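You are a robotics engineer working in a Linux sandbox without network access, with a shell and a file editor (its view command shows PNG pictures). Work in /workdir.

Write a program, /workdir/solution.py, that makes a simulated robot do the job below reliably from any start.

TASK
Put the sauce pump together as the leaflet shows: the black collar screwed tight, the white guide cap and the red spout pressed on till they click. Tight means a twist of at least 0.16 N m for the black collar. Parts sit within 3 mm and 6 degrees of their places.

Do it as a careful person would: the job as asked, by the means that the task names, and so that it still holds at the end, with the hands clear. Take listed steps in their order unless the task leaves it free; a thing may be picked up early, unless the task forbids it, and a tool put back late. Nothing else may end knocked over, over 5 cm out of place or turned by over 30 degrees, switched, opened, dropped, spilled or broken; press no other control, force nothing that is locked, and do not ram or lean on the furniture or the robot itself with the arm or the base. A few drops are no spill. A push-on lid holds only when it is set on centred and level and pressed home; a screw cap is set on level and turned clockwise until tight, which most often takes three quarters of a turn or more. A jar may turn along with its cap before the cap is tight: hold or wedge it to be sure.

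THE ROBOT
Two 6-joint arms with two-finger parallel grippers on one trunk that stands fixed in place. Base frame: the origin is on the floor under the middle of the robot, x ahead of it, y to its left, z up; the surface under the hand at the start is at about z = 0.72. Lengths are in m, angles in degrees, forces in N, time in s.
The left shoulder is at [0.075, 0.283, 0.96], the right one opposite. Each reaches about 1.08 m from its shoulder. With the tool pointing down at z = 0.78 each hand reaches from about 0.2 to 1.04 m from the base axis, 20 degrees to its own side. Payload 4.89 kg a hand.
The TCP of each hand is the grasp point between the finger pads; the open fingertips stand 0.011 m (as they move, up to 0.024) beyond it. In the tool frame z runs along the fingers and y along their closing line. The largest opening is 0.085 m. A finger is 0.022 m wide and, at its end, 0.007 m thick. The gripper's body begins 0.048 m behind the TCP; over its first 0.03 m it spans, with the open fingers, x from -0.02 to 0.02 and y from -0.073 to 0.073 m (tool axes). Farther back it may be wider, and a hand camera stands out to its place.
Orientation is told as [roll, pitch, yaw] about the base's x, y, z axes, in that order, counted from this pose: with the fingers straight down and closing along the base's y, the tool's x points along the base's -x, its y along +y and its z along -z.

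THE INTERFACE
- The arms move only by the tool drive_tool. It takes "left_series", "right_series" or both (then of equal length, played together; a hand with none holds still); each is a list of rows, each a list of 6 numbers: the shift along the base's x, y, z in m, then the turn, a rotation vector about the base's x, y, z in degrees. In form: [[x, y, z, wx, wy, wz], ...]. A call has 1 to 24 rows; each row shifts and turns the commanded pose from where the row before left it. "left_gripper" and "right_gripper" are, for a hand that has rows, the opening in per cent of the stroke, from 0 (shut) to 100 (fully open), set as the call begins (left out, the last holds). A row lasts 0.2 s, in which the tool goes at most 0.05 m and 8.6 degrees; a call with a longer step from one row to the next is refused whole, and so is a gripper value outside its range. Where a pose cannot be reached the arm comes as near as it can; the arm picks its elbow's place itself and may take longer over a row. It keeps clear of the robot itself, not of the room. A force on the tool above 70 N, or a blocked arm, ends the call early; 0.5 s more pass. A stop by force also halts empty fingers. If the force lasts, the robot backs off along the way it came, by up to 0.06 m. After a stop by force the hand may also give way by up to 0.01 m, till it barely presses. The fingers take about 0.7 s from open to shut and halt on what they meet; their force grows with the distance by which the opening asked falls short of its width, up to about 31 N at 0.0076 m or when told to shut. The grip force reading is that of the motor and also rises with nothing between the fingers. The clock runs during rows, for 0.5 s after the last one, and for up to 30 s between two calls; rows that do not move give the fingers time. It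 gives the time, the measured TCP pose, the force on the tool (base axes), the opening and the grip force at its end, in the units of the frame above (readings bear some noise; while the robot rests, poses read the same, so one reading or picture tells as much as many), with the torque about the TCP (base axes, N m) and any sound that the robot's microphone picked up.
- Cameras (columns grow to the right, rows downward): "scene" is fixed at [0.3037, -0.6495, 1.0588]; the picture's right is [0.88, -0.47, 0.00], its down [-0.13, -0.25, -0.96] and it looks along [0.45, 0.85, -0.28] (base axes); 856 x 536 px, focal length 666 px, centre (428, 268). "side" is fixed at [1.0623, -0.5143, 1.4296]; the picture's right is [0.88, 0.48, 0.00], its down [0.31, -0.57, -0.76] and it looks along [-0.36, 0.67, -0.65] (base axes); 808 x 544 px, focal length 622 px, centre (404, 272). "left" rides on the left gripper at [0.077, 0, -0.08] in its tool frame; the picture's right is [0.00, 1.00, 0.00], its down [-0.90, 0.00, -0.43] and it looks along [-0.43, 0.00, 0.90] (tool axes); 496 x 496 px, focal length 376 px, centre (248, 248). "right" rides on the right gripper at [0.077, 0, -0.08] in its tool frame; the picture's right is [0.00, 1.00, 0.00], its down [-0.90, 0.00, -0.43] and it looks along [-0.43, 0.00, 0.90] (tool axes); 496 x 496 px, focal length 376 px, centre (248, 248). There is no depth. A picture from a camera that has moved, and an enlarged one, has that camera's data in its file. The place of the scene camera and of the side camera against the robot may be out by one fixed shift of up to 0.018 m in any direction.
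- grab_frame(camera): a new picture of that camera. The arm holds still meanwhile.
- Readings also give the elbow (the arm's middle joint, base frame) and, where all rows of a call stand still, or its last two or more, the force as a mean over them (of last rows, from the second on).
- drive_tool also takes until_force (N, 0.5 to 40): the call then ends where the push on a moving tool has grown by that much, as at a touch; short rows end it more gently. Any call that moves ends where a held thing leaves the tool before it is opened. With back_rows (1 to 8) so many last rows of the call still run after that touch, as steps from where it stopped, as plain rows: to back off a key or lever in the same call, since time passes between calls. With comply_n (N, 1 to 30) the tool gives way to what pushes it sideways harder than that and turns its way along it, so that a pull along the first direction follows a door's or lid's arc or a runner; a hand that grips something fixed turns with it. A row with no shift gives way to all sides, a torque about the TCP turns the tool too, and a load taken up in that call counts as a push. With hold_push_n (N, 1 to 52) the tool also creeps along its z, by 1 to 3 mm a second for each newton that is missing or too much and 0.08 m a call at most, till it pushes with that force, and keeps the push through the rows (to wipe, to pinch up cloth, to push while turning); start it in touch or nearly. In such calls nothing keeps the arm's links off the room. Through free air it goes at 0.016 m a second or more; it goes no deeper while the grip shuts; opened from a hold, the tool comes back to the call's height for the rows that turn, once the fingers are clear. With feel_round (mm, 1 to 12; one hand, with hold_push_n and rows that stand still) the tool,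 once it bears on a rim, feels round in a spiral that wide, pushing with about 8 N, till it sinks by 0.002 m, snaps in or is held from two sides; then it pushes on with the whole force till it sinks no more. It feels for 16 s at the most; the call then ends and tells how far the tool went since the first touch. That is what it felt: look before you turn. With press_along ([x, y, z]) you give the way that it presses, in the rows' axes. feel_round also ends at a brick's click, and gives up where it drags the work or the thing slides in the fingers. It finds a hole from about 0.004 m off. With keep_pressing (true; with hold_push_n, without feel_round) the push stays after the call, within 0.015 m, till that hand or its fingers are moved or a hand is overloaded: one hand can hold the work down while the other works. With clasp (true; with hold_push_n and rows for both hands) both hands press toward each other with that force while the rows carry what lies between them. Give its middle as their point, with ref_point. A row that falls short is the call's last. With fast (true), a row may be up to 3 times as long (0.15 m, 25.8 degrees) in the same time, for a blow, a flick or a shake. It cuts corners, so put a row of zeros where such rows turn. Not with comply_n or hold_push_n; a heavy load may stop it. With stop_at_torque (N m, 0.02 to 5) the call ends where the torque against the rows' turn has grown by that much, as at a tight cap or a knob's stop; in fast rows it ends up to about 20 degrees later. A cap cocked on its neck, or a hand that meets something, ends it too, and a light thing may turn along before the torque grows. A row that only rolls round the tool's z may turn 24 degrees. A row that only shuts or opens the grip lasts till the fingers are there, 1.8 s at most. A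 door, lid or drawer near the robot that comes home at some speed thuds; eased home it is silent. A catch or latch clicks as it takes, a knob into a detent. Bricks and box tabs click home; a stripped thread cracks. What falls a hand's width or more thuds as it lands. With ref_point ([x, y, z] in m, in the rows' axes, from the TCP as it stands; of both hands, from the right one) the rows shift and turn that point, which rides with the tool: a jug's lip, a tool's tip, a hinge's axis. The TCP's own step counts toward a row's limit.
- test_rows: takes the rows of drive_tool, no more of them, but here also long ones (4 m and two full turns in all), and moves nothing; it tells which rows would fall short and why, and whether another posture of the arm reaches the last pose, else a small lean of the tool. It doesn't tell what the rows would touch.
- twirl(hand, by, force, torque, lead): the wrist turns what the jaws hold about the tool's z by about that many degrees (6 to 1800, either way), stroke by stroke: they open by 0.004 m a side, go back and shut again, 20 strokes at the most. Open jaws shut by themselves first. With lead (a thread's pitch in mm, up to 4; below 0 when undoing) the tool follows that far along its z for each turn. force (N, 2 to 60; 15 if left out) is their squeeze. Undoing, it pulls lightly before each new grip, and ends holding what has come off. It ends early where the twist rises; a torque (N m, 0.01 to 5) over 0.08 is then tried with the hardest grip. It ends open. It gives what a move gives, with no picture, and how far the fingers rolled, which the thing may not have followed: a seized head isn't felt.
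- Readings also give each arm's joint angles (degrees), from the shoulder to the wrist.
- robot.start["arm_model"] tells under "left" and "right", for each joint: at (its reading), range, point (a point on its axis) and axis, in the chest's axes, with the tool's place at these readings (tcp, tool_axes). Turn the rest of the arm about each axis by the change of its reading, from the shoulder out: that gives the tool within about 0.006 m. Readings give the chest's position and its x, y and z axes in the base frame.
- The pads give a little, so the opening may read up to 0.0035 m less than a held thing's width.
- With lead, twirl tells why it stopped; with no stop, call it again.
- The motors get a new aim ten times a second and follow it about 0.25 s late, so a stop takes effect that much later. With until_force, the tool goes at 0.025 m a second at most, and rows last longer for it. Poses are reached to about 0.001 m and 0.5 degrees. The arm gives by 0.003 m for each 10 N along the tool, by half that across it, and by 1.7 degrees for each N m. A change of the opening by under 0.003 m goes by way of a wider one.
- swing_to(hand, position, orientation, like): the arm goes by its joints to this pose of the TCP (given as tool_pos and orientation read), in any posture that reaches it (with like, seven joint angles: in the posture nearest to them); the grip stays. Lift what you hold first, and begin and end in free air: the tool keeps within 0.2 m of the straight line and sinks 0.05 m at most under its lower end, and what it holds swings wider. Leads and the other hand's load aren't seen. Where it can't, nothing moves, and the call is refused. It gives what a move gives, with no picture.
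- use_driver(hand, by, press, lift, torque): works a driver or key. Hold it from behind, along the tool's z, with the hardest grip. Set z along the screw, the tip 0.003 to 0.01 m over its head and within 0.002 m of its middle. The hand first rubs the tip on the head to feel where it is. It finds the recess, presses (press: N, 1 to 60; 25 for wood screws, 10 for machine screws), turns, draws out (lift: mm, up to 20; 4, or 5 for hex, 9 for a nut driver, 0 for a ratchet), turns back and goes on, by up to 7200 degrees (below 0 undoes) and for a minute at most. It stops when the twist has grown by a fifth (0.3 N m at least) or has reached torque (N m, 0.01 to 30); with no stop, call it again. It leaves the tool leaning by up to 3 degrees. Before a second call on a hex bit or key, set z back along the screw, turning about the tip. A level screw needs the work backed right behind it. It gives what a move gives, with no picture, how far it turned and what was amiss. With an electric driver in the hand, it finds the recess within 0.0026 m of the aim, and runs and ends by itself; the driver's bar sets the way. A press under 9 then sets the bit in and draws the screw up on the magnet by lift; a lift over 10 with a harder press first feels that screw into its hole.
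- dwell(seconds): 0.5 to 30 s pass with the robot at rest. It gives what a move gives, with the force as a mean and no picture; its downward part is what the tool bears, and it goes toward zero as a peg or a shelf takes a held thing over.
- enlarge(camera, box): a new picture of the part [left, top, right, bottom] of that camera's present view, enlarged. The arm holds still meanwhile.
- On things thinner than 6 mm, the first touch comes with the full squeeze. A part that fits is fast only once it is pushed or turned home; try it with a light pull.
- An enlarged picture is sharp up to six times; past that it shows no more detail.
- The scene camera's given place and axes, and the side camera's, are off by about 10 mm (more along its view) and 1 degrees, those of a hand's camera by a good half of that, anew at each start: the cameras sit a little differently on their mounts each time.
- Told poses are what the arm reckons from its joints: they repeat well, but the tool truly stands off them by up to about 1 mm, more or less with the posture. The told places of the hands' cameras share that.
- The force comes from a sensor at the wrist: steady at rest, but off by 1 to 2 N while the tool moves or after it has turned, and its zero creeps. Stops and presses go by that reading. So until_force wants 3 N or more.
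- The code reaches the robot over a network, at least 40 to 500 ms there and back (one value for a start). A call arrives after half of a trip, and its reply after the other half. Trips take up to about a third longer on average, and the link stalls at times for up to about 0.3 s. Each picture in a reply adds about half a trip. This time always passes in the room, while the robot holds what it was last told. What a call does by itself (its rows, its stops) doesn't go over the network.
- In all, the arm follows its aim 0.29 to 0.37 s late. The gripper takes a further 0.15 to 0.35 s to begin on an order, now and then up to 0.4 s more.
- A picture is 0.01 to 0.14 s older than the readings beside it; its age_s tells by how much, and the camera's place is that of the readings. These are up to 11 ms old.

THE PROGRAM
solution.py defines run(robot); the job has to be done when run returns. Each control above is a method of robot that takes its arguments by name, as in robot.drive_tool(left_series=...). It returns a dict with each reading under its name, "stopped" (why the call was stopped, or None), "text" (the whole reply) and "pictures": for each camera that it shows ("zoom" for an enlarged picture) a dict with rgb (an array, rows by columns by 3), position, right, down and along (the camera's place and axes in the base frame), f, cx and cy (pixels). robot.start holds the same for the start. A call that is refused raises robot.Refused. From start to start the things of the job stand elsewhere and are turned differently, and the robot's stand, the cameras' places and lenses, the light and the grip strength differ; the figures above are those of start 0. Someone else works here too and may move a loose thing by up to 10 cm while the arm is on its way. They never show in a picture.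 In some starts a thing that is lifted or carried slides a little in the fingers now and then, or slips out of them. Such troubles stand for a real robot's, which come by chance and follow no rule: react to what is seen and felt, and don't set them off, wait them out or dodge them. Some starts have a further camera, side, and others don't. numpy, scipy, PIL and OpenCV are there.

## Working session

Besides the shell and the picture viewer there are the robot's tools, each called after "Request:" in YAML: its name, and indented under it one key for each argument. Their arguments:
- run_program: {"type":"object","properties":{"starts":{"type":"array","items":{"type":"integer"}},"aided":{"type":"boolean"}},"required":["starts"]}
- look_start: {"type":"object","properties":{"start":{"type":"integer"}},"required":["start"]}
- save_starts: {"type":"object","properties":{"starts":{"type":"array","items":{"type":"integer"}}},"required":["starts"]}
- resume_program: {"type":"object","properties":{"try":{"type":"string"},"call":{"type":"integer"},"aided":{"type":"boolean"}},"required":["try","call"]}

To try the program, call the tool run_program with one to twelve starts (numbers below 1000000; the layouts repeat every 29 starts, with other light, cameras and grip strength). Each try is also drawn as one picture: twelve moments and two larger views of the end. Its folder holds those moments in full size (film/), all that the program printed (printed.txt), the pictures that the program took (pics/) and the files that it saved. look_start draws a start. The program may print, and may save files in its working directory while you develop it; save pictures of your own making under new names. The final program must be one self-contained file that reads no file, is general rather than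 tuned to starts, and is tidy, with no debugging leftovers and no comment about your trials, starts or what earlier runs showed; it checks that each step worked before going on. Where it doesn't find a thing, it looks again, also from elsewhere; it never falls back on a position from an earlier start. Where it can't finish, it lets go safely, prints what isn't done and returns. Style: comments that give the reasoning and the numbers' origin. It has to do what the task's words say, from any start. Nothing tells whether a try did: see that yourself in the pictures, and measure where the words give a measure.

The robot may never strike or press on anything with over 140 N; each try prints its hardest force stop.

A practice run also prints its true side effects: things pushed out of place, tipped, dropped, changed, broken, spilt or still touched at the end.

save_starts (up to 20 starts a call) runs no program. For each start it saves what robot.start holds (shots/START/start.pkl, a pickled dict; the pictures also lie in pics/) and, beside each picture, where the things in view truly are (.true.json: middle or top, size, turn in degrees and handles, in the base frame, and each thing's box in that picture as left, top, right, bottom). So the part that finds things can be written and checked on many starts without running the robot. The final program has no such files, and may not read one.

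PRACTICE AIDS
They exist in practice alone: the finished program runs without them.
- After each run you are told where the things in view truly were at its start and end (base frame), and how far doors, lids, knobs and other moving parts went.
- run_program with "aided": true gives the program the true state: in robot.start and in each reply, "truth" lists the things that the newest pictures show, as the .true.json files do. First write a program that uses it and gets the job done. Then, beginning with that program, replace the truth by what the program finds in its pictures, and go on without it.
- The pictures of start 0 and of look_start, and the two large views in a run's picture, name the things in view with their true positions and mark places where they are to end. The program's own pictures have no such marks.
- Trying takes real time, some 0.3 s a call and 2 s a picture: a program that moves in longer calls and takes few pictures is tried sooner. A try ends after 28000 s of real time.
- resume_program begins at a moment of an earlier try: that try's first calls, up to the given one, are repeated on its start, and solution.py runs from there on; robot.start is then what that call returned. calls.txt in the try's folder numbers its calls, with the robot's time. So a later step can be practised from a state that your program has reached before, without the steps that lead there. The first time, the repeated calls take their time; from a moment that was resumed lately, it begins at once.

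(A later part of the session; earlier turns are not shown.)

Request:
run_program:
  starts: [29,30,32,34,35,37,39,41,42,44,46,48]
  aided: true

```text
start 29: the program ran to its end; ended at 1193 s after 456 calls; force stops 0; side effects: none; picture: runs/024_start29/film.png
truly, at the start (base frame, m): sauce pot middle [0.823, 0.162, 0.772], turned 72.0 degrees; square pot lid middle [0.715, 0.45, 0.742], turned 178.0 degrees; pump barrel middle [0.666, 0.342, 0.791], turned -65.0 degrees; drip cup middle [0.943, 0.337, 0.735], turned -97.0 degrees; valve ball middle [0.9, -0.055, 0.736], turned 73.0 degrees; return spring middle [0.766, -0.128, 0.77], turned -16.0 degrees; blue piston middle [0.724, -0.146, 0.769], turned -87.0 degrees; yellow portion ring middle [0.962, -0.039, 0.727], turned 85.0 degrees; black collar middle [0.888, -0.157, 0.737], turned 59.0 degrees; white guide cap middle [0.718, -0.063, 0.734], turned 100.0 degrees; red spout middle [0.667, -0.247, 0.733], turned -50.0 degrees; pot lid board middle [0.75, 0.395, 0.736], turned -90.0 degrees; pump parts board middle [0.75, -0.085, 0.734], turned -90.0 degrees
truly, at the end (base frame, m): sauce pot middle [0.823, 0.162, 0.772], turned 72.0 degrees; square pot lid middle [0.785, 0.174, 0.831], turned 163.0 degrees; pump barrel middle [0.785, 0.174, 0.807], turned -108.0 degrees; drip cup middle [0.889, 0.14, 0.745], turned -108.0 degrees; valve ball middle [0.785, 0.174, 0.758], turned -128.0 degrees; return spring middle [0.786, 0.174, 0.794], turned -19.0 degrees; blue piston middle [0.786, 0.174, 0.878], turned -104.0 degrees; yellow portion ring middle [0.786, 0.174, 0.882], turned 104.0 degrees; black collar middle [0.785, 0.174, 0.844], turned 149.0 degrees; white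 guide cap middle [0.785, 0.174, 0.869], turned 132.0 degrees; red spout middle [0.832, 0.159, 0.921], turned 73.0 degrees
#81 t211 collar: the collar was let fall
#160 t510 ball: the ball is not where it was expected
#243 t692 piston: the piston was let fall
#311 t854 ring: the ring was let fall
#352 t949 cup: the cup was let fall
#410 t1077 spout: the spout was let fall
#456 t1193 The pump is put together.

start 30: the program ran to its end; ended at 1274 s after 487 calls; force stops 0; side effects: none; picture: runs/024_start30/film.png
truly, at the start (base frame, m): sauce pot middle [0.794, 0.052, 0.772], turned -129.0 degrees; square pot lid middle [0.859, 0.356, 0.742], turned 140.0 degrees; pump barrel middle [0.996, 0.114, 0.783], turned -145.0 degrees; drip cup middle [0.991, 0.252, 0.743], turned 140.0 degrees; valve ball middle [0.472, 0.027, 0.736], turned -32.0 degrees; return spring middle [0.493, -0.018, 0.77], turned 38.0 degrees; blue piston middle [0.721, -0.122, 0.769], turned -152.0 degrees; yellow portion ring middle [0.647, 0.019, 0.727], turned -25.0 degrees; black collar middle [0.355, -0.05, 0.734], turned 80.0 degrees; white guide cap middle [0.559, -0.074, 0.734], turned 1.0 degrees; red spout middle [0.59, 0.133, 0.733], turned -131.0 degrees; pump parts board middle [0.541, -0.095, 0.734], turned -135.0 degrees
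truly, at the end (base frame, m): sauce pot middle [0.794, 0.052, 0.772], turned -129.0 degrees; square pot lid middle [0.825, 0.027, 0.831], turned 142.0 degrees; pump barrel middle [0.826, 0.026, 0.807], turned 149.0 degrees; drip cup middle [0.74, 0.095, 0.745], turned 105.0 degrees; valve ball middle [0.826, 0.026, 0.758], turned -165.0 degrees; return spring middle [0.825, 0.027, 0.794], turned 61.0 degrees; blue piston middle [0.826, 0.027, 0.878], turned -144.0 degrees; yellow portion ring middle [0.825, 0.027, 0.882], turned 3.0 degrees; black collar middle [0.825, 0.027, 0.844], turned 108.0 degrees; white guide cap middle [0.826, 0.026, 0.869], turned 62.0 degrees; red spout middle [0.788, 0.058, 0.921], turned -130.0 degrees
#76 t189 barrel: the barrel does not show in the fingers
#188 t564 ball: the ball was let fall
#250 t714 spring: the spring was let fall
#316 t871 piston: the piston was let fall
#381 t1025 ring: the ring was let fall
#440 t1158 spout: the spout was let fall
#487 t1274 The pump is put together.

start 32: the program ran to its end; ended at 584 s after 183 calls; force stops 0; side effects: none; picture: runs/024_start32/film.png
truly, at the start (base frame, m): sauce pot middle [0.832, 0.231, 0.772], turned -85.0 degrees; square pot lid middle [0.775, 0.406, 0.742], turned -93.0 degrees; pump barrel middle [0.872, 0.58, 0.783], turned 71.0 degrees; drip cup middle [0.927, 0.44, 0.743], turned 76.0 degrees; valve ball middle [0.746, 0.104, 0.728], turned -142.0 degrees; return spring middle [0.868, -0.107, 0.77], turned -75.0 degrees; blue piston middle [0.619, 0.023, 0.761], turned 0.0 degrees; yellow portion ring middle [0.675, 0.231, 0.727], turned 109.0 degrees; black collar middle [0.97, -0.058, 0.734], turned 28.0 degrees; white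 guide cap middle [0.825, -0.205, 0.726], turned 40.0 degrees; red spout middle [0.712, -0.203, 0.733], turned 73.0 degrees; pump parts board middle [0.8, -0.035, 0.734], turned -90.0 degrees
truly, at the end (base frame, m): sauce pot middle [0.832, 0.231, 0.772], turned -85.0 degrees; square pot lid middle [0.885, 0.227, 0.839], turned -84.0 degrees; pump barrel middle [0.872, 0.58, 0.783], turned 71.0 degrees; drip cup middle [0.927, 0.44, 0.743], turned 76.0 degrees; valve ball middle [0.746, 0.104, 0.728], turned -142.0 degrees; return spring middle [0.868, -0.107, 0.77], turned -75.0 degrees; blue piston middle [0.619, 0.023, 0.761], turned 0.0 degrees; yellow portion ring middle [0.675, 0.231, 0.727], turned 109.0 degrees; black collar middle [0.97, -0.058, 0.734], turned 28.0 degrees; white guide cap middle [0.825, -0.205, 0.726], turned 40.0 degrees; red spout middle [0.712, -0.203, 0.733], turned 73.0 degrees; pump parts board middle [0.8, -0.035, 0.734], turned -90.0 degrees
#33 t113 lid: the lid is not where it was expected
#64 t215 lid: the lid is not where it was expected
#101 t336 lid: the lid was let fall
#131 t431 lid: the lid is not where it was expected
#161 t528 lid: the lid is not where it was expected
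#183 t584 CRASH SystemError('gave up on lid')

start 34: the program ran to its end; ended at 455 s after 171 calls; force stops 0; side effects: none; picture: runs/024_start34/film.png
truly, at the start (base frame, m): sauce pot middle [0.8, 0.073, 0.772], turned -47.0 degrees; square pot lid middle [0.896, 0.404, 0.742], turned 164.0 degrees; pump barrel middle [1.025, 0.187, 0.783], turned -139.0 degrees; drip cup middle [0.778, 0.31, 0.743], turned -86.0 degrees; valve ball middle [0.55, -0.017, 0.736], turned -18.0 degrees; return spring middle [0.678, 0.117, 0.762], turned 88.0 degrees; blue piston middle [0.572, -0.156, 0.769], turned -21.0 degrees; yellow portion ring middle [0.73, 0.176, 0.727], turned 58.0 degrees; black collar middle [0.471, -0.179, 0.729], turned -84.0 degrees; white guide cap middle [0.538, 0.073, 0.734], turned -116.0 degrees; red spout middle [0.703, -0.136, 0.733], turned -18.0 degrees; leaflet middle [0.989, -0.09, 0.853], turned -135.0 degrees; pot lid board middle [0.88, 0.315, 0.736], turned -135.0 degrees; pump parts board middle [0.541, -0.025, 0.734], turned -135.0 degrees
truly, at the end (base frame, m): sauce pot middle [0.8, 0.073, 0.772], turned -47.0 degrees; square pot lid middle [0.829, 0.1, 0.831], turned 133.0 degrees; pump barrel middle [0.83, 0.1, 0.807], turned -88.0 degrees; drip cup middle [0.778, 0.31, 0.743], turned -87.0 degrees; valve ball middle [0.55, -0.017, 0.736], turned -18.0 degrees; return spring middle [0.678, 0.117, 0.762], turned 88.0 degrees; blue piston middle [0.572, -0.156, 0.769], turned -21.0 degrees; yellow portion ring middle [0.73, 0.176, 0.727], turned 58.0 degrees; black collar middle [0.786, 0.009, 0.744], turned -100.0 degrees; white guide cap middle [0.538, 0.073, 0.734], turned -116.0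 degrees; red spout middle [0.703, -0.136, 0.733], turned -18.0 degrees; leaflet middle [0.989, -0.09, 0.853], turned -135.0 degrees; pump parts board middle [0.541, -0.025, 0.734], turned -135.0 degrees
#97 t248 collar: the collar was let fall
#123 t328 collar: the collar is nowhere to be seen
#149 t402 collar: the collar is nowhere to be seen
#171 t454 CRASH SystemError('gave up on collar')

start 35: the program ran to its end; ended at 1249 s after 441 calls; force stops 0; side effects: none; picture: runs/024_start35/film.png
truly, at the start (base frame, m): sauce pot middle [0.721, 0.142, 0.772], turned -135.0 degrees; square pot lid middle [0.815, 0.408, 0.742], turned -133.0 degrees; pump barrel middle [0.996, 0.134, 0.783], turned 57.0 degrees; drip cup middle [0.859, 0.257, 0.743], turned -110.0 degrees; valve ball middle [0.373, 0.059, 0.728], turned -172.0 degrees; return spring middle [0.557, 0.202, 0.762], turned -101.0 degrees; blue piston middle [0.863, 0.071, 0.761], turned 45.0 degrees; yellow portion ring middle [0.643, 0.268, 0.727], turned -4.0 degrees; black collar middle [0.498, -0.008, 0.737], turned 132.0 degrees; white guide cap middle [0.389, -0.113, 0.726], turned 146.0 degrees; red spout middle [0.669, -0.024, 0.74], turned 134.0 degrees; pump parts board middle [0.541, -0.025, 0.734], turned -135.0 degrees; leaflet middle [0.99, -0.086, 0.853], turned -139.0 degrees; pot lid board middle [0.882, 0.31, 0.736], turned -138.0 degrees
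truly, at the end (base frame, m): sauce pot middle [0.721, 0.142, 0.772], turned -135.0 degrees; square pot lid middle [0.75, 0.113, 0.831], turned -134.0 degrees; pump barrel middle [0.75, 0.113, 0.807], turned 34.0 degrees; drip cup middle [0.672, 0.191, 0.745], turned 6.0 degrees; valve ball middle [0.75, 0.113, 0.758], turned -56.0 degrees; return spring middle [0.75, 0.112, 0.795], turned -137.0 degrees; blue piston middle [0.75, 0.113, 0.878], turned 16.0 degrees; yellow portion ring middle [0.75, 0.113, 0.882], turned 69.0 degrees; black collar middle [0.75, 0.113, 0.844], turned 119.0 degrees; white guide cap middle [0.75, 0.113, 0.869], turned 151.0 degrees; red spout middle [0.715, 0.147, 0.921], turned -135.0 degrees
#40 t126 lid: the lid was let fall
#140 t388 collar: the collar was let fall
#213 t671 ball: the ball was let fall
#338 t978 ring: the ring was let fall
#376 t1081 cup: the cup was let fall
#441 t1249 The pump is put together.

start 37: the program ran to its end; ended at 1005 s after 376 calls; force stops 0; side effects: none; picture: runs/024_start37/film.png
truly, at the start (base frame, m): sauce pot middle [0.764, 0.193, 0.772], turned -95.0 degrees; square pot lid middle [0.723, 0.352, 0.742], turned -91.0 degrees; pump barrel middle [0.893, 0.486, 0.791], turned -10.0 degrees; drip cup middle [0.819, 0.48, 0.743], turned -34.0 degrees; valve ball middle [0.633, 0.014, 0.736], turned -159.0 degrees; return spring middle [0.812, -0.084, 0.77], turned 107.0 degrees; blue piston middle [0.895, -0.03, 0.769], turned 113.0 degrees; yellow portion ring middle [0.645, -0.264, 0.727], turned 22.0 degrees; black collar middle [0.719, -0.084, 0.737], turned -12.0 degrees; white guide cap middle [0.592, -0.148, 0.733], turned 135.0 degrees; red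 spout middle [0.854, -0.212, 0.733], turned 122.0 degrees; pot lid board middle [0.75, 0.395, 0.736], turned -90.0 degrees; pump parts board middle [0.747, -0.084, 0.734], turned -89.0 degrees
truly, at the end (base frame, m): sauce pot middle [0.764, 0.193, 0.772], turned -96.0 degrees; square pot lid middle [0.804, 0.189, 0.831], turned -95.0 degrees; pump barrel middle [0.804, 0.189, 0.807], turned -13.0 degrees; drip cup middle [0.695, 0.199, 0.745], turned -35.0 degrees; valve ball middle [0.804, 0.189, 0.758], turned -79.0 degrees; return spring middle [0.804, 0.188, 0.795], turned 154.0 degrees; blue piston middle [0.805, 0.189, 0.878], turned 153.0 degrees; yellow portion ring middle [0.804, 0.189, 0.882], turned 22.0 degrees; black collar middle [0.804, 0.189, 0.844], turned 29.0 degrees; white guide cap middle [0.804, 0.189, 0.869], turned -164.0 degrees; red spout middle [0.756, 0.194, 0.921], turned -95.0 degrees
#59 t151 barrel: the barrel was let fall
#128 t427 ball: the ball was let fall
#191 t559 spring: the spring was let fall
#231 t654 piston: the piston was let fall
#333 t902 spout: the spout was let fall
#376 t1005 The pump is put together.

start 39: the program ran to its end; ended at 1405 s after 474 calls; force stops 0; side effects: none; picture: runs/024_start39/film.png
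truly, at the start (base frame, m): sauce pot middle [0.708, 0.156, 0.772], turned 145.0 degrees; square pot lid middle [0.96, 0.322, 0.742], turned -133.0 degrees; pump barrel middle [0.905, 0.42, 0.791], turned -69.0 degrees; drip cup middle [1.072, 0.208, 0.735], turned 74.0 degrees; valve ball middle [0.482, 0.115, 0.736], turned 54.0 degrees; return spring middle [0.585, -0.006, 0.77], turned 59.0 degrees; blue piston middle [0.91, 0.088, 0.761], turned -4.0 degrees; yellow portion ring middle [0.464, -0.167, 0.727], turned -78.0 degrees; black collar middle [0.537, 0.045, 0.737], turned 90.0 degrees; white guide cap middle [0.337, -0.005, 0.726], turned -48.0 degrees; red spout middle [0.721, -0.118, 0.733], turned 132.0 degrees; pump parts board middle [0.541, -0.025, 0.734], turned -135.0 degrees; pot lid board middle [0.88, 0.315, 0.736], turned -135.0 degrees
truly, at the end (base frame, m): sauce pot middle [0.709, 0.156, 0.772], turned 144.0 degrees; square pot lid middle [0.685, 0.124, 0.831], turned -126.0 degrees; pump barrel middle [0.685, 0.124, 0.807], turned -54.0 degrees; drip cup middle [0.751, 0.212, 0.745], turned 22.0 degrees; valve ball middle [0.685, 0.124, 0.758], turned 56.0 degrees; return spring middle [0.685, 0.124, 0.794], turned 78.0 degrees; blue piston middle [0.685, 0.124, 0.878], turned 32.0 degrees; yellow portion ring middle [0.685, 0.124, 0.882], turned -20.0 degrees; black collar middle [0.685, 0.124, 0.844], turned 82.0 degrees; white guide cap middle [0.685, 0.124, 0.869], turned 1.0 degrees; red spout middle [0.715, 0.163, 0.921], turned 142.0 degrees
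#40 t132 lid: the lid was let fall
#118 t358 collar: the collar was let fall
#233 t742 piston: the piston was let fall
#327 t991 cap: the cap was let fall
#408 t1215 cup: the cup was let fall
#474 t1404 The pump is put together.

start 41: the program ran to its end; ended at 1091 s after 425 calls; force stops 0; side effects: none; picture: runs/024_start41/film.png
truly, at the start (base frame, m): sauce pot middle [0.808, 0.117, 0.772], turned -113.0 degrees; square pot lid middle [0.997, 0.415, 0.742], turned 127.0 degrees; pump barrel middle [0.985, 0.178, 0.791], turned 132.0 degrees; drip cup middle [0.912, 0.285, 0.743], turned -142.0 degrees; valve ball middle [0.61, 0.167, 0.728], turned 85.0 degrees; return spring middle [0.646, -0.182, 0.77], turned 170.0 degrees; blue piston middle [0.716, -0.113, 0.769], turned 38.0 degrees; yellow portion ring middle [0.71, 0.285, 0.727], turned 153.0 degrees; black collar middle [0.455, 0.054, 0.734], turned 76.0 degrees; white guide cap middle [0.508, 0.12, 0.726], turned -27.0 degrees; red spout middle [0.488, -0.124, 0.738], turned -66.0 degrees; pump parts board middle [0.612, -0.025, 0.734], turned -135.0 degrees; leaflet middle [0.983, -0.13, 0.853], turned -140.0 degrees; pot lid board middle [0.953, 0.302, 0.736], turned -139.0 degrees
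truly, at the end (base frame, m): sauce pot middle [0.809, 0.119, 0.772], turned -116.0 degrees; square pot lid middle [0.845, 0.101, 0.831], turned 65.0 degrees; pump barrel middle [0.845, 0.101, 0.807], turned 93.0 degrees; drip cup middle [0.912, 0.285, 0.743], turned -142.0 degrees; valve ball middle [0.845, 0.101, 0.758], turned 64.0 degrees; return spring middle [0.845, 0.1, 0.794], turned -134.0 degrees; blue piston middle [0.845, 0.1, 0.878], turned 41.0 degrees; yellow portion ring middle [0.822, 0.179, 0.835], turned 137.0 degrees; black collar middle [0.845, 0.101, 0.844], turned 57.0 degrees; white guide cap middle [0.845, 0.101, 0.869], turned -9.0 degrees; red spout middle [0.488, -0.124, 0.738], turned -66.0 degrees; pump parts board middle [0.612, -0.025, 0.734], turned -135.0 degrees; leaflet middle [0.983, -0.13, 0.853], turned -140.0 degrees
#129 t397 spring: the spring was let fall
#190 t532 piston: the piston was let fall
#286 t761 cap: the cap was let fall
#346 t896 ring: the ring was let fall
#374 t967 ring: the ring is nowhere to be seen
#402 t1040 ring: the ring is nowhere to be seen
#425 t1091 CRASH SystemError('gave up on ring')

start 42: the program ran to its end; ended at 1371 s after 560 calls; force stops 0; side effects: pump spout is still touched; picture: runs/024_start42/film.png
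truly, at the start (base frame, m): sauce pot middle [0.727, 0.169, 0.772], turned -85.0 degrees; square pot lid middle [0.738, 0.38, 0.742], turned -76.0 degrees; pump barrel middle [0.804, 0.577, 0.739], turned -169.0 degrees; drip cup middle [0.913, 0.292, 0.742], turned -166.0 degrees; valve ball middle [0.673, -0.1, 0.736], turned -32.0 degrees; return spring middle [0.613, 0.054, 0.762], turned -9.0 degrees; blue piston middle [0.643, -0.246, 0.761], turned 145.0 degrees; yellow portion ring middle [0.778, -0.015, 0.735], turned 18.0 degrees; black collar middle [0.71, 0.009, 0.737], turned -167.0 degrees; white guide cap middle [1.021, -0.211, 0.726], turned -158.0 degrees; red spout middle [0.768, -0.235, 0.738], turned 47.0 degrees; pot lid board middle [0.761, 0.398, 0.736], turned -91.0 degrees; pump parts board middle [0.75, -0.085, 0.734], turned -90.0 degrees
truly, at the end (base frame, m): sauce pot middle [0.727, 0.169, 0.772], turned -86.0 degrees; square pot lid middle [0.766, 0.172, 0.831], turned -85.0 degrees; pump barrel middle [0.767, 0.172, 0.807], turned -79.0 degrees; drip cup middle [0.657, 0.164, 0.745], turned -123.0 degrees; valve ball middle [0.767, 0.172, 0.758], turned -14.0 degrees; return spring middle [0.768, 0.172, 0.794], turned 40.0 degrees; blue piston middle [0.767, 0.171, 0.878], turned -151.0 degrees; yellow portion ring middle [0.767, 0.172, 0.882], turned 53.0 degrees; black collar middle [0.766, 0.172, 0.844], turned -159.0 degrees; white guide cap middle [0.767, 0.172, 0.869], turned -82.0 degrees; red spout middle [0.938, 0.088, 1.077], turned -135.0 degrees; leaflet middle [1.098, 0.195, 0.853], turned -99.0 degrees; pump parts board middle [0.75, -0.085, 0.734], turned -90.0 degrees
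#40 t115 lid: the lid was let fall
#120 t306 barrel: the barrel was let fall
#209 t594 spring: the spring was let fall
#332 t879 ring: the ring was let fall
#411 t1066 spout: the spout was let fall
#517 t1262 spout: the spout does not go on
#538 t1309 spout: the left hand cannot put the spout down
#560 t1371 CRASH SystemError('gave up on spout')

start 44: the program ran to its end; ended at 1333 s after 506 calls; force stops 0; side effects: pump spout is still touched; picture: runs/024_start44/film.png
truly, at the start (base frame, m): sauce pot middle [0.747, 0.107, 0.772], turned -133.0 degrees; square pot lid middle [0.902, 0.403, 0.742], turned -22.0 degrees; pump barrel middle [1.032, 0.359, 0.783], turned -57.0 degrees; drip cup middle [0.82, 0.208, 0.74], turned 79.0 degrees; valve ball middle [0.503, -0.055, 0.736], turned -169.0 degrees; return spring middle [0.455, -0.06, 0.77], turned 94.0 degrees; blue piston middle [0.558, -0.041, 0.769], turned -174.0 degrees; yellow portion ring middle [0.59, 0.182, 0.727], turned 109.0 degrees; black collar middle [0.846, -0.037, 0.729], turned 50.0 degrees; white guide cap middle [0.707, 0.287, 0.726], turned 11.0 degrees; red spout middle [0.559, -0.115, 0.741], turned -59.0 degrees; pump parts board middle [0.545, -0.072, 0.734], turned -144.0 degrees; pot lid board middle [0.916, 0.279, 0.736], turned -135.0 degrees
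truly, at the end (base frame, m): sauce pot middle [0.747, 0.107, 0.772], turned -133.0 degrees; square pot lid middle [0.776, 0.08, 0.831], turned -42.0 degrees; pump barrel middle [0.776, 0.08, 0.807], turned -23.0 degrees; drip cup middle [0.695, 0.155, 0.745], turned 86.0 degrees; valve ball middle [0.776, 0.08, 0.758], turned -178.0 degrees; return spring middle [0.775, 0.079, 0.794], turned 64.0 degrees; blue piston middle [0.776, 0.079, 0.878], turned -139.0 degrees; yellow portion ring middle [0.776, 0.079, 0.882], turned 152.0 degrees; black collar middle [0.776, 0.08, 0.844], turned 58.0 degrees; white guide cap middle [0.776, 0.08, 0.869], turned -5.0 degrees; red spout middle [0.929, 0.081, 1.082], turned -147.0 degrees; leaflet middle [1.025, -0.081, 0.853], turned -137.0 degrees; pot lid board middle [0.916, 0.279, 0.736], turned -135.0 degrees
#40 t120 lid: the lid was let fall
#119 t331 collar: the collar was let fall
#213 t656 spring: the spring was let fall
#258 t778 piston: the piston was let fall
#365 t1028 spout: the spout was let fall
#463 t1219 spout: the spout does not go on
#484 t1270 spout: the left hand cannot put the spout down
#506 t1332 CRASH SystemError('gave up on spout')

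start 46: the program ran to its end; ended at 862 s after 320 calls; force stops 0; side effects: none; picture: runs/024_start46/film.png
truly, at the start (base frame, m): sauce pot middle [0.799, 0.176, 0.772], turned -85.0 degrees; square pot lid middle [0.664, 0.354, 0.742], turned 176.0 degrees; pump barrel middle [1.037, 0.42, 0.783], turned -51.0 degrees; drip cup middle [0.964, 0.34, 0.735], turned 93.0 degrees; valve ball middle [0.561, -0.203, 0.728], turned 163.0 degrees; return spring middle [0.742, -0.088, 0.77], turned -160.0 degrees; blue piston middle [0.808, -0.005, 0.769], turned -121.0 degrees; yellow portion ring middle [0.79, -0.073, 0.735], turned -173.0 degrees; black collar middle [0.821, -0.16, 0.737], turned 53.0 degrees; white guide cap middle [0.635, -0.205, 0.732], turned 160.0 degrees; red spout middle [0.728, -0.216, 0.739], turned 11.0 degrees; pot lid board middle [0.75, 0.395, 0.736], turned -90.0 degrees; pump parts board middle [0.75, -0.085, 0.734], turned -90.0 degrees
truly, at the end (base frame, m): sauce pot middle [0.799, 0.176, 0.772], turned -85.0 degrees; square pot lid middle [0.839, 0.179, 0.831], turned -175.0 degrees; pump barrel middle [0.84, 0.18, 0.807], turned -115.0 degrees; drip cup middle [0.964, 0.34, 0.735], turned 93.0 degrees; valve ball middle [0.84, 0.18, 0.758], turned 51.0 degrees; return spring middle [0.58, 0.385, 0.736], turned 53.0 degrees; blue piston middle [0.808, -0.005, 0.769], turned -121.0 degrees; yellow portion ring middle [0.79, -0.073, 0.735], turned -173.0 degrees; black collar middle [0.839, 0.179, 0.844], turned 128.0 degrees; white guide cap middle [0.635, -0.205, 0.732], turned 160.0 degrees; red spout middle [0.728, -0.216, 0.739], turned 11.0 degrees; pump parts board middle [0.75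, -0.085, 0.734], turned -90.0 degrees
#101 t249 collar: the collar was let fall
#176 t514 ball: the ball was let fall
#223 t613 spring: the spring was let fall
#271 t742 spring: the right arm has no free way
#300 t819 spring: the right arm has no free way
#320 t862 CRASH SystemError('gave up on spring')

start 48: the program ran to its end; ended at 1358 s after 488 calls; force stops 0; side effects: pump cup on the floor; picture: runs/024_start48/film.png
truly, at the start (base frame, m): sauce pot middle [0.652, 0.119, 0.772], turned 49.0 degrees; square pot lid middle [0.868, 0.343, 0.742], turned 42.0 degrees; pump barrel middle [0.905, 0.117, 0.791], turned 136.0 degrees; drip cup middle [0.701, 0.26, 0.74], turned -125.0 degrees; valve ball middle [0.613, -0.022, 0.736], turned 173.0 degrees; return spring middle [0.803, 0.129, 0.762], turned 121.0 degrees; blue piston middle [0.755, -0.003, 0.761], turned -37.0 degrees; yellow portion ring middle [0.373, -0.03, 0.727], turned -103.0 degrees; black collar middle [0.491, -0.173, 0.737], turned -37.0 degrees; white guide cap middle [0.816, -0.023, 0.726], turned -10.0 degrees; red spout middle [0.745, -0.107, 0.733], turned -135.0 degrees; pump parts board middle [0.541, -0.095, 0.734], turned -135.0 degrees; pot lid board middle [0.88, 0.244, 0.736], turned -135.0 degrees; leaflet middle [0.949, -0.218, 0.853], turned -137.0 degrees
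truly, at the end (base frame, m): sauce pot middle [0.651, 0.119, 0.772], turned 49.0 degrees; square pot lid middle [0.621, 0.145, 0.831], turned 49.0 degrees; pump barrel middle [0.621, 0.144, 0.807], turned 86.0 degrees; drip cup middle [0.441, 0.463, 0.015], turned -151.0 degrees; valve ball middle [0.621, 0.144, 0.758], turned -68.0 degrees; return spring middle [0.622, 0.143, 0.794], turned 175.0 degrees; blue piston middle [0.621, 0.144, 0.878], turned -63.0 degrees; yellow portion ring middle [0.621, 0.144, 0.882], turned -59.0 degrees; black collar middle [0.621, 0.145, 0.844], turned -24.0 degrees; white guide cap middle [0.621, 0.144, 0.869], turned -56.0 degrees; red spout middle [0.745, -0.107, 0.733], turned -135.0 degrees
#40 t119 lid: the lid was let fall
#122 t328 collar: the collar was let fall
#217 t637 spring: the spring was let fall
#296 t841 ring: the fingers missed the ring
#334 t935 ring: the ring was let fall
#380 t1054 cup: the cup is nowhere to be seen
#402 t1104 cup: the cup is nowhere to be seen
#424 t1167 cup: the cup is nowhere to be seen
#444 t1225 cup: the cup is nowhere to be seen
#466 t1286 cup: the cup is nowhere to be seen
#486 t1342 cup: the cup is nowhere to be seen
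#488 t1358 Not fitted: cup, spout
```

```bash
cd /workdir; for s in 29 30 32 34 35 37 39 41 42 44 46 48; do echo "== $s"; grep -E "DROPPED|LANDED|hardest press" runs/024_start$s/log.txt | cut -d' ' -f3- | awk '/hardest/{if(!h++)print substr($0,1,220);next}/DROPPED/{d=$0;c=0;next}{if(!c++)print d" => "$0}' | sed 's/DROPPED //;s/LANDED [a-z]* //;s/'"'"'//g;s/seen at, [0-9]*, //' | cut -c1-220; done
```

```text
== 29
collar go 3 22 from [ 0.88 -0.08  0.9 ] => ([0.889, -0.157, 0.737], tilt, 0, rel pot, [0.197, -0.286, 0.017]) found ([0.889, -0.156, 0.738], 2)
piston lower 6 57 from [0.78 0.17 0.89] => ([0.785, 0.174, 0.878], tilt, 0, rel pot, [-0.0, -0.0, 0.158]) found False
ring lower 5 60 from [0.79 0.17 0.95] => ([0.785, 0.173, 0.882], tilt, 0, rel pot, [0.0, -0.002, 0.161]) found False
cup go 3 19 from [0.94 0.29 0.87] => ([0.944, 0.334, 0.735], tilt, 0, rel pot, [0.103, 0.2, 0.015]) found ([0.944, 0.334, 0.735], 0)
spout go 7 21 from [ 0.77 -0.04  0.92] => ([0.743, -0.099, 0.741], tilt, 0, rel pot, [0.045, -0.273, 0.021]) found ([0.743, -0.098, 0.744], 1)
== 30
ball go 1 17 from [0.43 0.07 0.87] => ([0.455, 0.046, 0.728], tilt, 2, rel pot, [0.3, 0.219, 0.008]) found ([0.457, 0.047, 0.728], 0)
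spring go 1 15 from [ 0.53 -0.03  0.88] => ([0.493, -0.018, 0.77], tilt, 0, rel pot, [0.229, 0.245, 0.05]) found ([0.495, -0.017, 0.771], 1)
piston lower 6 57 from [0.83 0.03 0.89] => ([0.826, 0.026, 0.878], tilt, 0, rel pot, [-0.001, 0.0, 0.157]) found False
ring lower 10 60 from [0.83 0.03 0.93] => ([0.825, 0.026, 0.882], tilt, 0, rel pot, [0.0, 0.0, 0.162]) found False
spout go 5 10 from [0.8  0.04 0.95] => ([0.619, 0.002, 0.738], tilt, 4, rel pot, [0.142, 0.15, 0.018]) found ([0.62, 0.002, 0.737], 4)
== 32
lid go 9 10 from [0.89 0.23 0.88] => ([0.885, 0.227, 0.839], tilt, 6, rel pot, [-0.011, 0.008, 0.119]) found False
== 34
collar go 15 16 from [0.82 0.09 0.92] => ([0.786, 0.009, 0.744], tilt, 12, rel pot, [0.094, 0.037, 0.024]) found False
== 35
lid go 10 12 from [0.74 0.1  0.88] => ([0.75, 0.12, 0.839], tilt, 5, rel pot, [0.005, -0.005, 0.119]) found False
collar lower 5 50 from [0.75 0.11 0.9 ] => ([0.75, 0.113, 0.853], tilt, 0, rel pot, [-0.0, -0.0, 0.133]) found False
ball go 4 14 from [0.53 0.05 0.9 ] => ([0.492, 0.046, 0.736], tilt, 155, rel pot, [0.135, 0.23, 0.016]) found ([0.494, 0.047, 0.736], 0)
ring go 8 10 from [0.75 0.11 0.97] => ([0.75, 0.113, 0.882], tilt, 0, rel pot, [0.0, -0.0, 0.162]) found False
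cup go 16 23 from [0.69 0.19 0.87] => ([0.744, 0.328, 0.743], tilt, 0, rel pot, [0.156, -0.148, 0.023]) found ([0.745, 0.328, 0.743], 1)
== 37
barrel go 11 12 from [0.8  0.19 0.9 ] => ([0.805, 0.189, 0.807], tilt, 0, rel pot, [-0.002, 0.001, 0.087]) found False
ball go 8 11 from [0.8  0.19 0.92] => ([0.62, -0.14, 0.736], tilt, 107, rel pot, [0.152, 0.344, 0.016]) found ([0.619, -0.137, 0.736], 0)
spring lower 2 55 from [0.8  0.19 0.91] => ([0.804, 0.188, 0.794], tilt, 0, rel pot, [-0.001, 0.001, 0.074]) found ([1.249, 0.698, 0.734], 90)
piston go 10 11 from [0.8  0.19 0.92] => ([0.804, 0.19, 0.878], tilt, 0, rel pot, [-0.001, -0.001, 0.158]) found False
spout go 5 13 from [ 0.73 -0.06  0.87] => ([0.81, -0.124, 0.741], tilt, 0, rel pot, [-0.035, 0.311, 0.021]) found ([0.81, -0.124, 0.743], 2)
== 39
lid go 1 14 from [0.95 0.31 0.88] => ([0.961, 0.337, 0.742], tilt, 0, rel pot, [0.333, -0.104, 0.022]) found ([0.961, 0.337, 0.742], 0)
collar go 7 10 from [0.7  0.13 0.93] => ([0.685, 0.119, 0.862], tilt, 23, rel pot, [-0.004, -0.004, 0.142]) found False
piston go 5 11 from [0.76 0.12 0.92] => ([0.897, 0.098, 0.729], tilt, 98, rel pot, [0.106, -0.186, 0.009]) found ([0.896, 0.096, 0.731], 93)
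cap go 3 14 from [0.45 0.   0.9 ] => ([0.405, -0.003, 0.739], tilt, 14, rel pot, [-0.269, 0.147, 0.019]) found ([0.404, -0.002, 0.735], 2)
cup go 2 14 from [1.01 0.22 0.87] => ([1.08, 0.201, 0.735], tilt, 0, rel pot, [0.298, -0.271, 0.015]) found ([1.08, 0.2, 0.735], 0)
== 41
spring go 3 13 from [ 0.73 -0.1   0.89] => ([0.688, -0.142, 0.77], tilt, 0, rel pot, [0.036, 0.288, 0.05]) found ([0.688, -0.141, 0.77], 0)
piston go 6 11 from [0.84 0.09 0.92] => ([0.751, -0.078, 0.733], tilt, 89, rel pot, [0.007, 0.203, 0.013]) found ([0.749, -0.078, 0.732], 92)
cap go 2 13 from [0.58 0.11 0.9 ] => ([0.514, 0.12, 0.726], tilt, 0, rel pot, [0.306, 0.126, 0.006]) found ([0.514, 0.121, 0.727], 0)
ring go 6 11 from [0.84 0.12 0.97] => ([0.822, 0.179, 0.835], tilt, 0, rel pot, [0.054, -0.06, 0.115]) found False
== 42
lid go 3 10 from [0.76 0.26 0.88] => ([0.747, 0.341, 0.742], tilt, 0, rel pot, [0.007, -0.17, 0.022]) found ([0.75, 0.341, 0.741], 0)
barrel lower 5 72 from [0.77 0.17 0.87] => ([0.766, 0.172, 0.807], tilt, 0, rel pot, [0.001, -0.001, 0.087]) found False
spring go 2 10 from [0.68 0.09 0.89] => ([0.617, 0.055, 0.762], tilt, 0, rel pot, [0.16, 0.105, 0.042]) found ([0.617, 0.055, 0.762], 2)
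ring go 4 10 from [0.78 0.12 0.95] => ([0.786, 0.063, 0.727], tilt, 0, rel pot, [-0.01, 0.109, 0.007]) found ([0.786, 0.062, 0.727], 2)
spout go 17 23 from [0.77 0.14 0.96] => ([0.966, -0.023, 0.731], tilt, 176, rel pot, [-0.183, 0.21, 0.011]) found ([0.962, -0.026, 0.735], 1)
== 44
lid go 3 13 from [0.88 0.29 0.88] => ([0.898, 0.378, 0.742], tilt, 0, rel pot, [0.113, -0.301, 0.022]) found ([0.898, 0.379, 0.741], 0)
collar go 2 9 from [0.81 0.03 0.9 ] => ([0.845, -0.041, 0.729], tilt, 0, rel pot, [-0.134, 0.044, 0.009]) found ([0.845, -0.04, 0.727], 1)
spring lower 8 55 from [0.78 0.08 0.89] => ([0.777, 0.08, 0.794], tilt, 0, rel pot, [-0.002, -0.001, 0.074]) found ([1.152, 0.663, 0.761], 2)
piston lower 4 57 from [0.78 0.08 0.9 ] => ([0.776, 0.079, 0.878], tilt, 0, rel pot, [-0.002, 0.002, 0.158]) found False
spout lower 10 37 from [0.78 0.08 0.93] => ([0.771, 0.295, 0.737], tilt, 172, rel pot, [0.151, -0.153, 0.017]) found ([0.77, 0.298, 0.739], 2)
== 46
collar lower 4 50 from [0.84 0.18 0.9 ] => ([0.839, 0.18, 0.853], tilt, 0, rel pot, [-0.0, -0.0, 0.133]) found False
ball lower 7 21 from [0.84 0.18 0.89] => ([0.839, 0.18, 0.758], tilt, 130, rel pot, [0.0, -0.001, 0.038]) found ([1.249, 0.655, 0.728], 0)
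spring lower 9 55 from [0.84 0.18 0.88] => ([0.977, 0.102, 0.731], tilt, 90, rel pot, [-0.131, 0.091, 0.011]) found ([0.978, 0.104, 0.732], 90)
== 48
lid go 7 13 from [0.66 0.16 0.88] => ([0.733, 0.22, 0.741], tilt, 4, rel pot, [0.035, 0.129, 0.021]) found ([0.734, 0.221, 0.741], 4)
collar lower 4 50 from [0.62 0.14 0.9 ] => ([0.622, 0.145, 0.853], tilt, 0, rel pot, [0.001, -0.001, 0.133]) found False
spring lower 7 55 from [0.62 0.14 0.89] => ([0.622, 0.143, 0.794], tilt, 0, rel pot, [0.001, -0.002, 0.074]) found ([1.046, 0.61, 0.762], 7)
ring go 3 14 from [ 0.42 -0.03  0.9 ] => ([0.374, -0.053, 0.735], tilt, 0, rel pot, [-0.057, -0.312, 0.015]) found ([0.375, -0.053, 0.735], 0)
```

```bash
cd /workdir; ls; wc -l src/*.py; ls runs | tail -30
```

```text
data
pics
runs
shots
solution.py
src
start0
tmp
   162 src/a_base.py
   118 src/b_solids.py
   250 src/c_views.py
   121 src/d_parts.py
   190 src/e_arm.py
   147 src/f_plan.py
   223 src/g_scene.py
   668 src/h_job.py
  1879 total
020_start31
020_start33
020_start43
020_start5
021_start0
022_start10
022_start12
022_start13
022_start15
022_start16
022_start17
022_start18
022_start31
022_start43
022_start6
022_start7
022_start8
023_start0
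024_start29
024_start30
024_start32
024_start34
024_start35
024_start37
024_start39
024_start41
024_start42
024_start44
024_start46
024_start48
```

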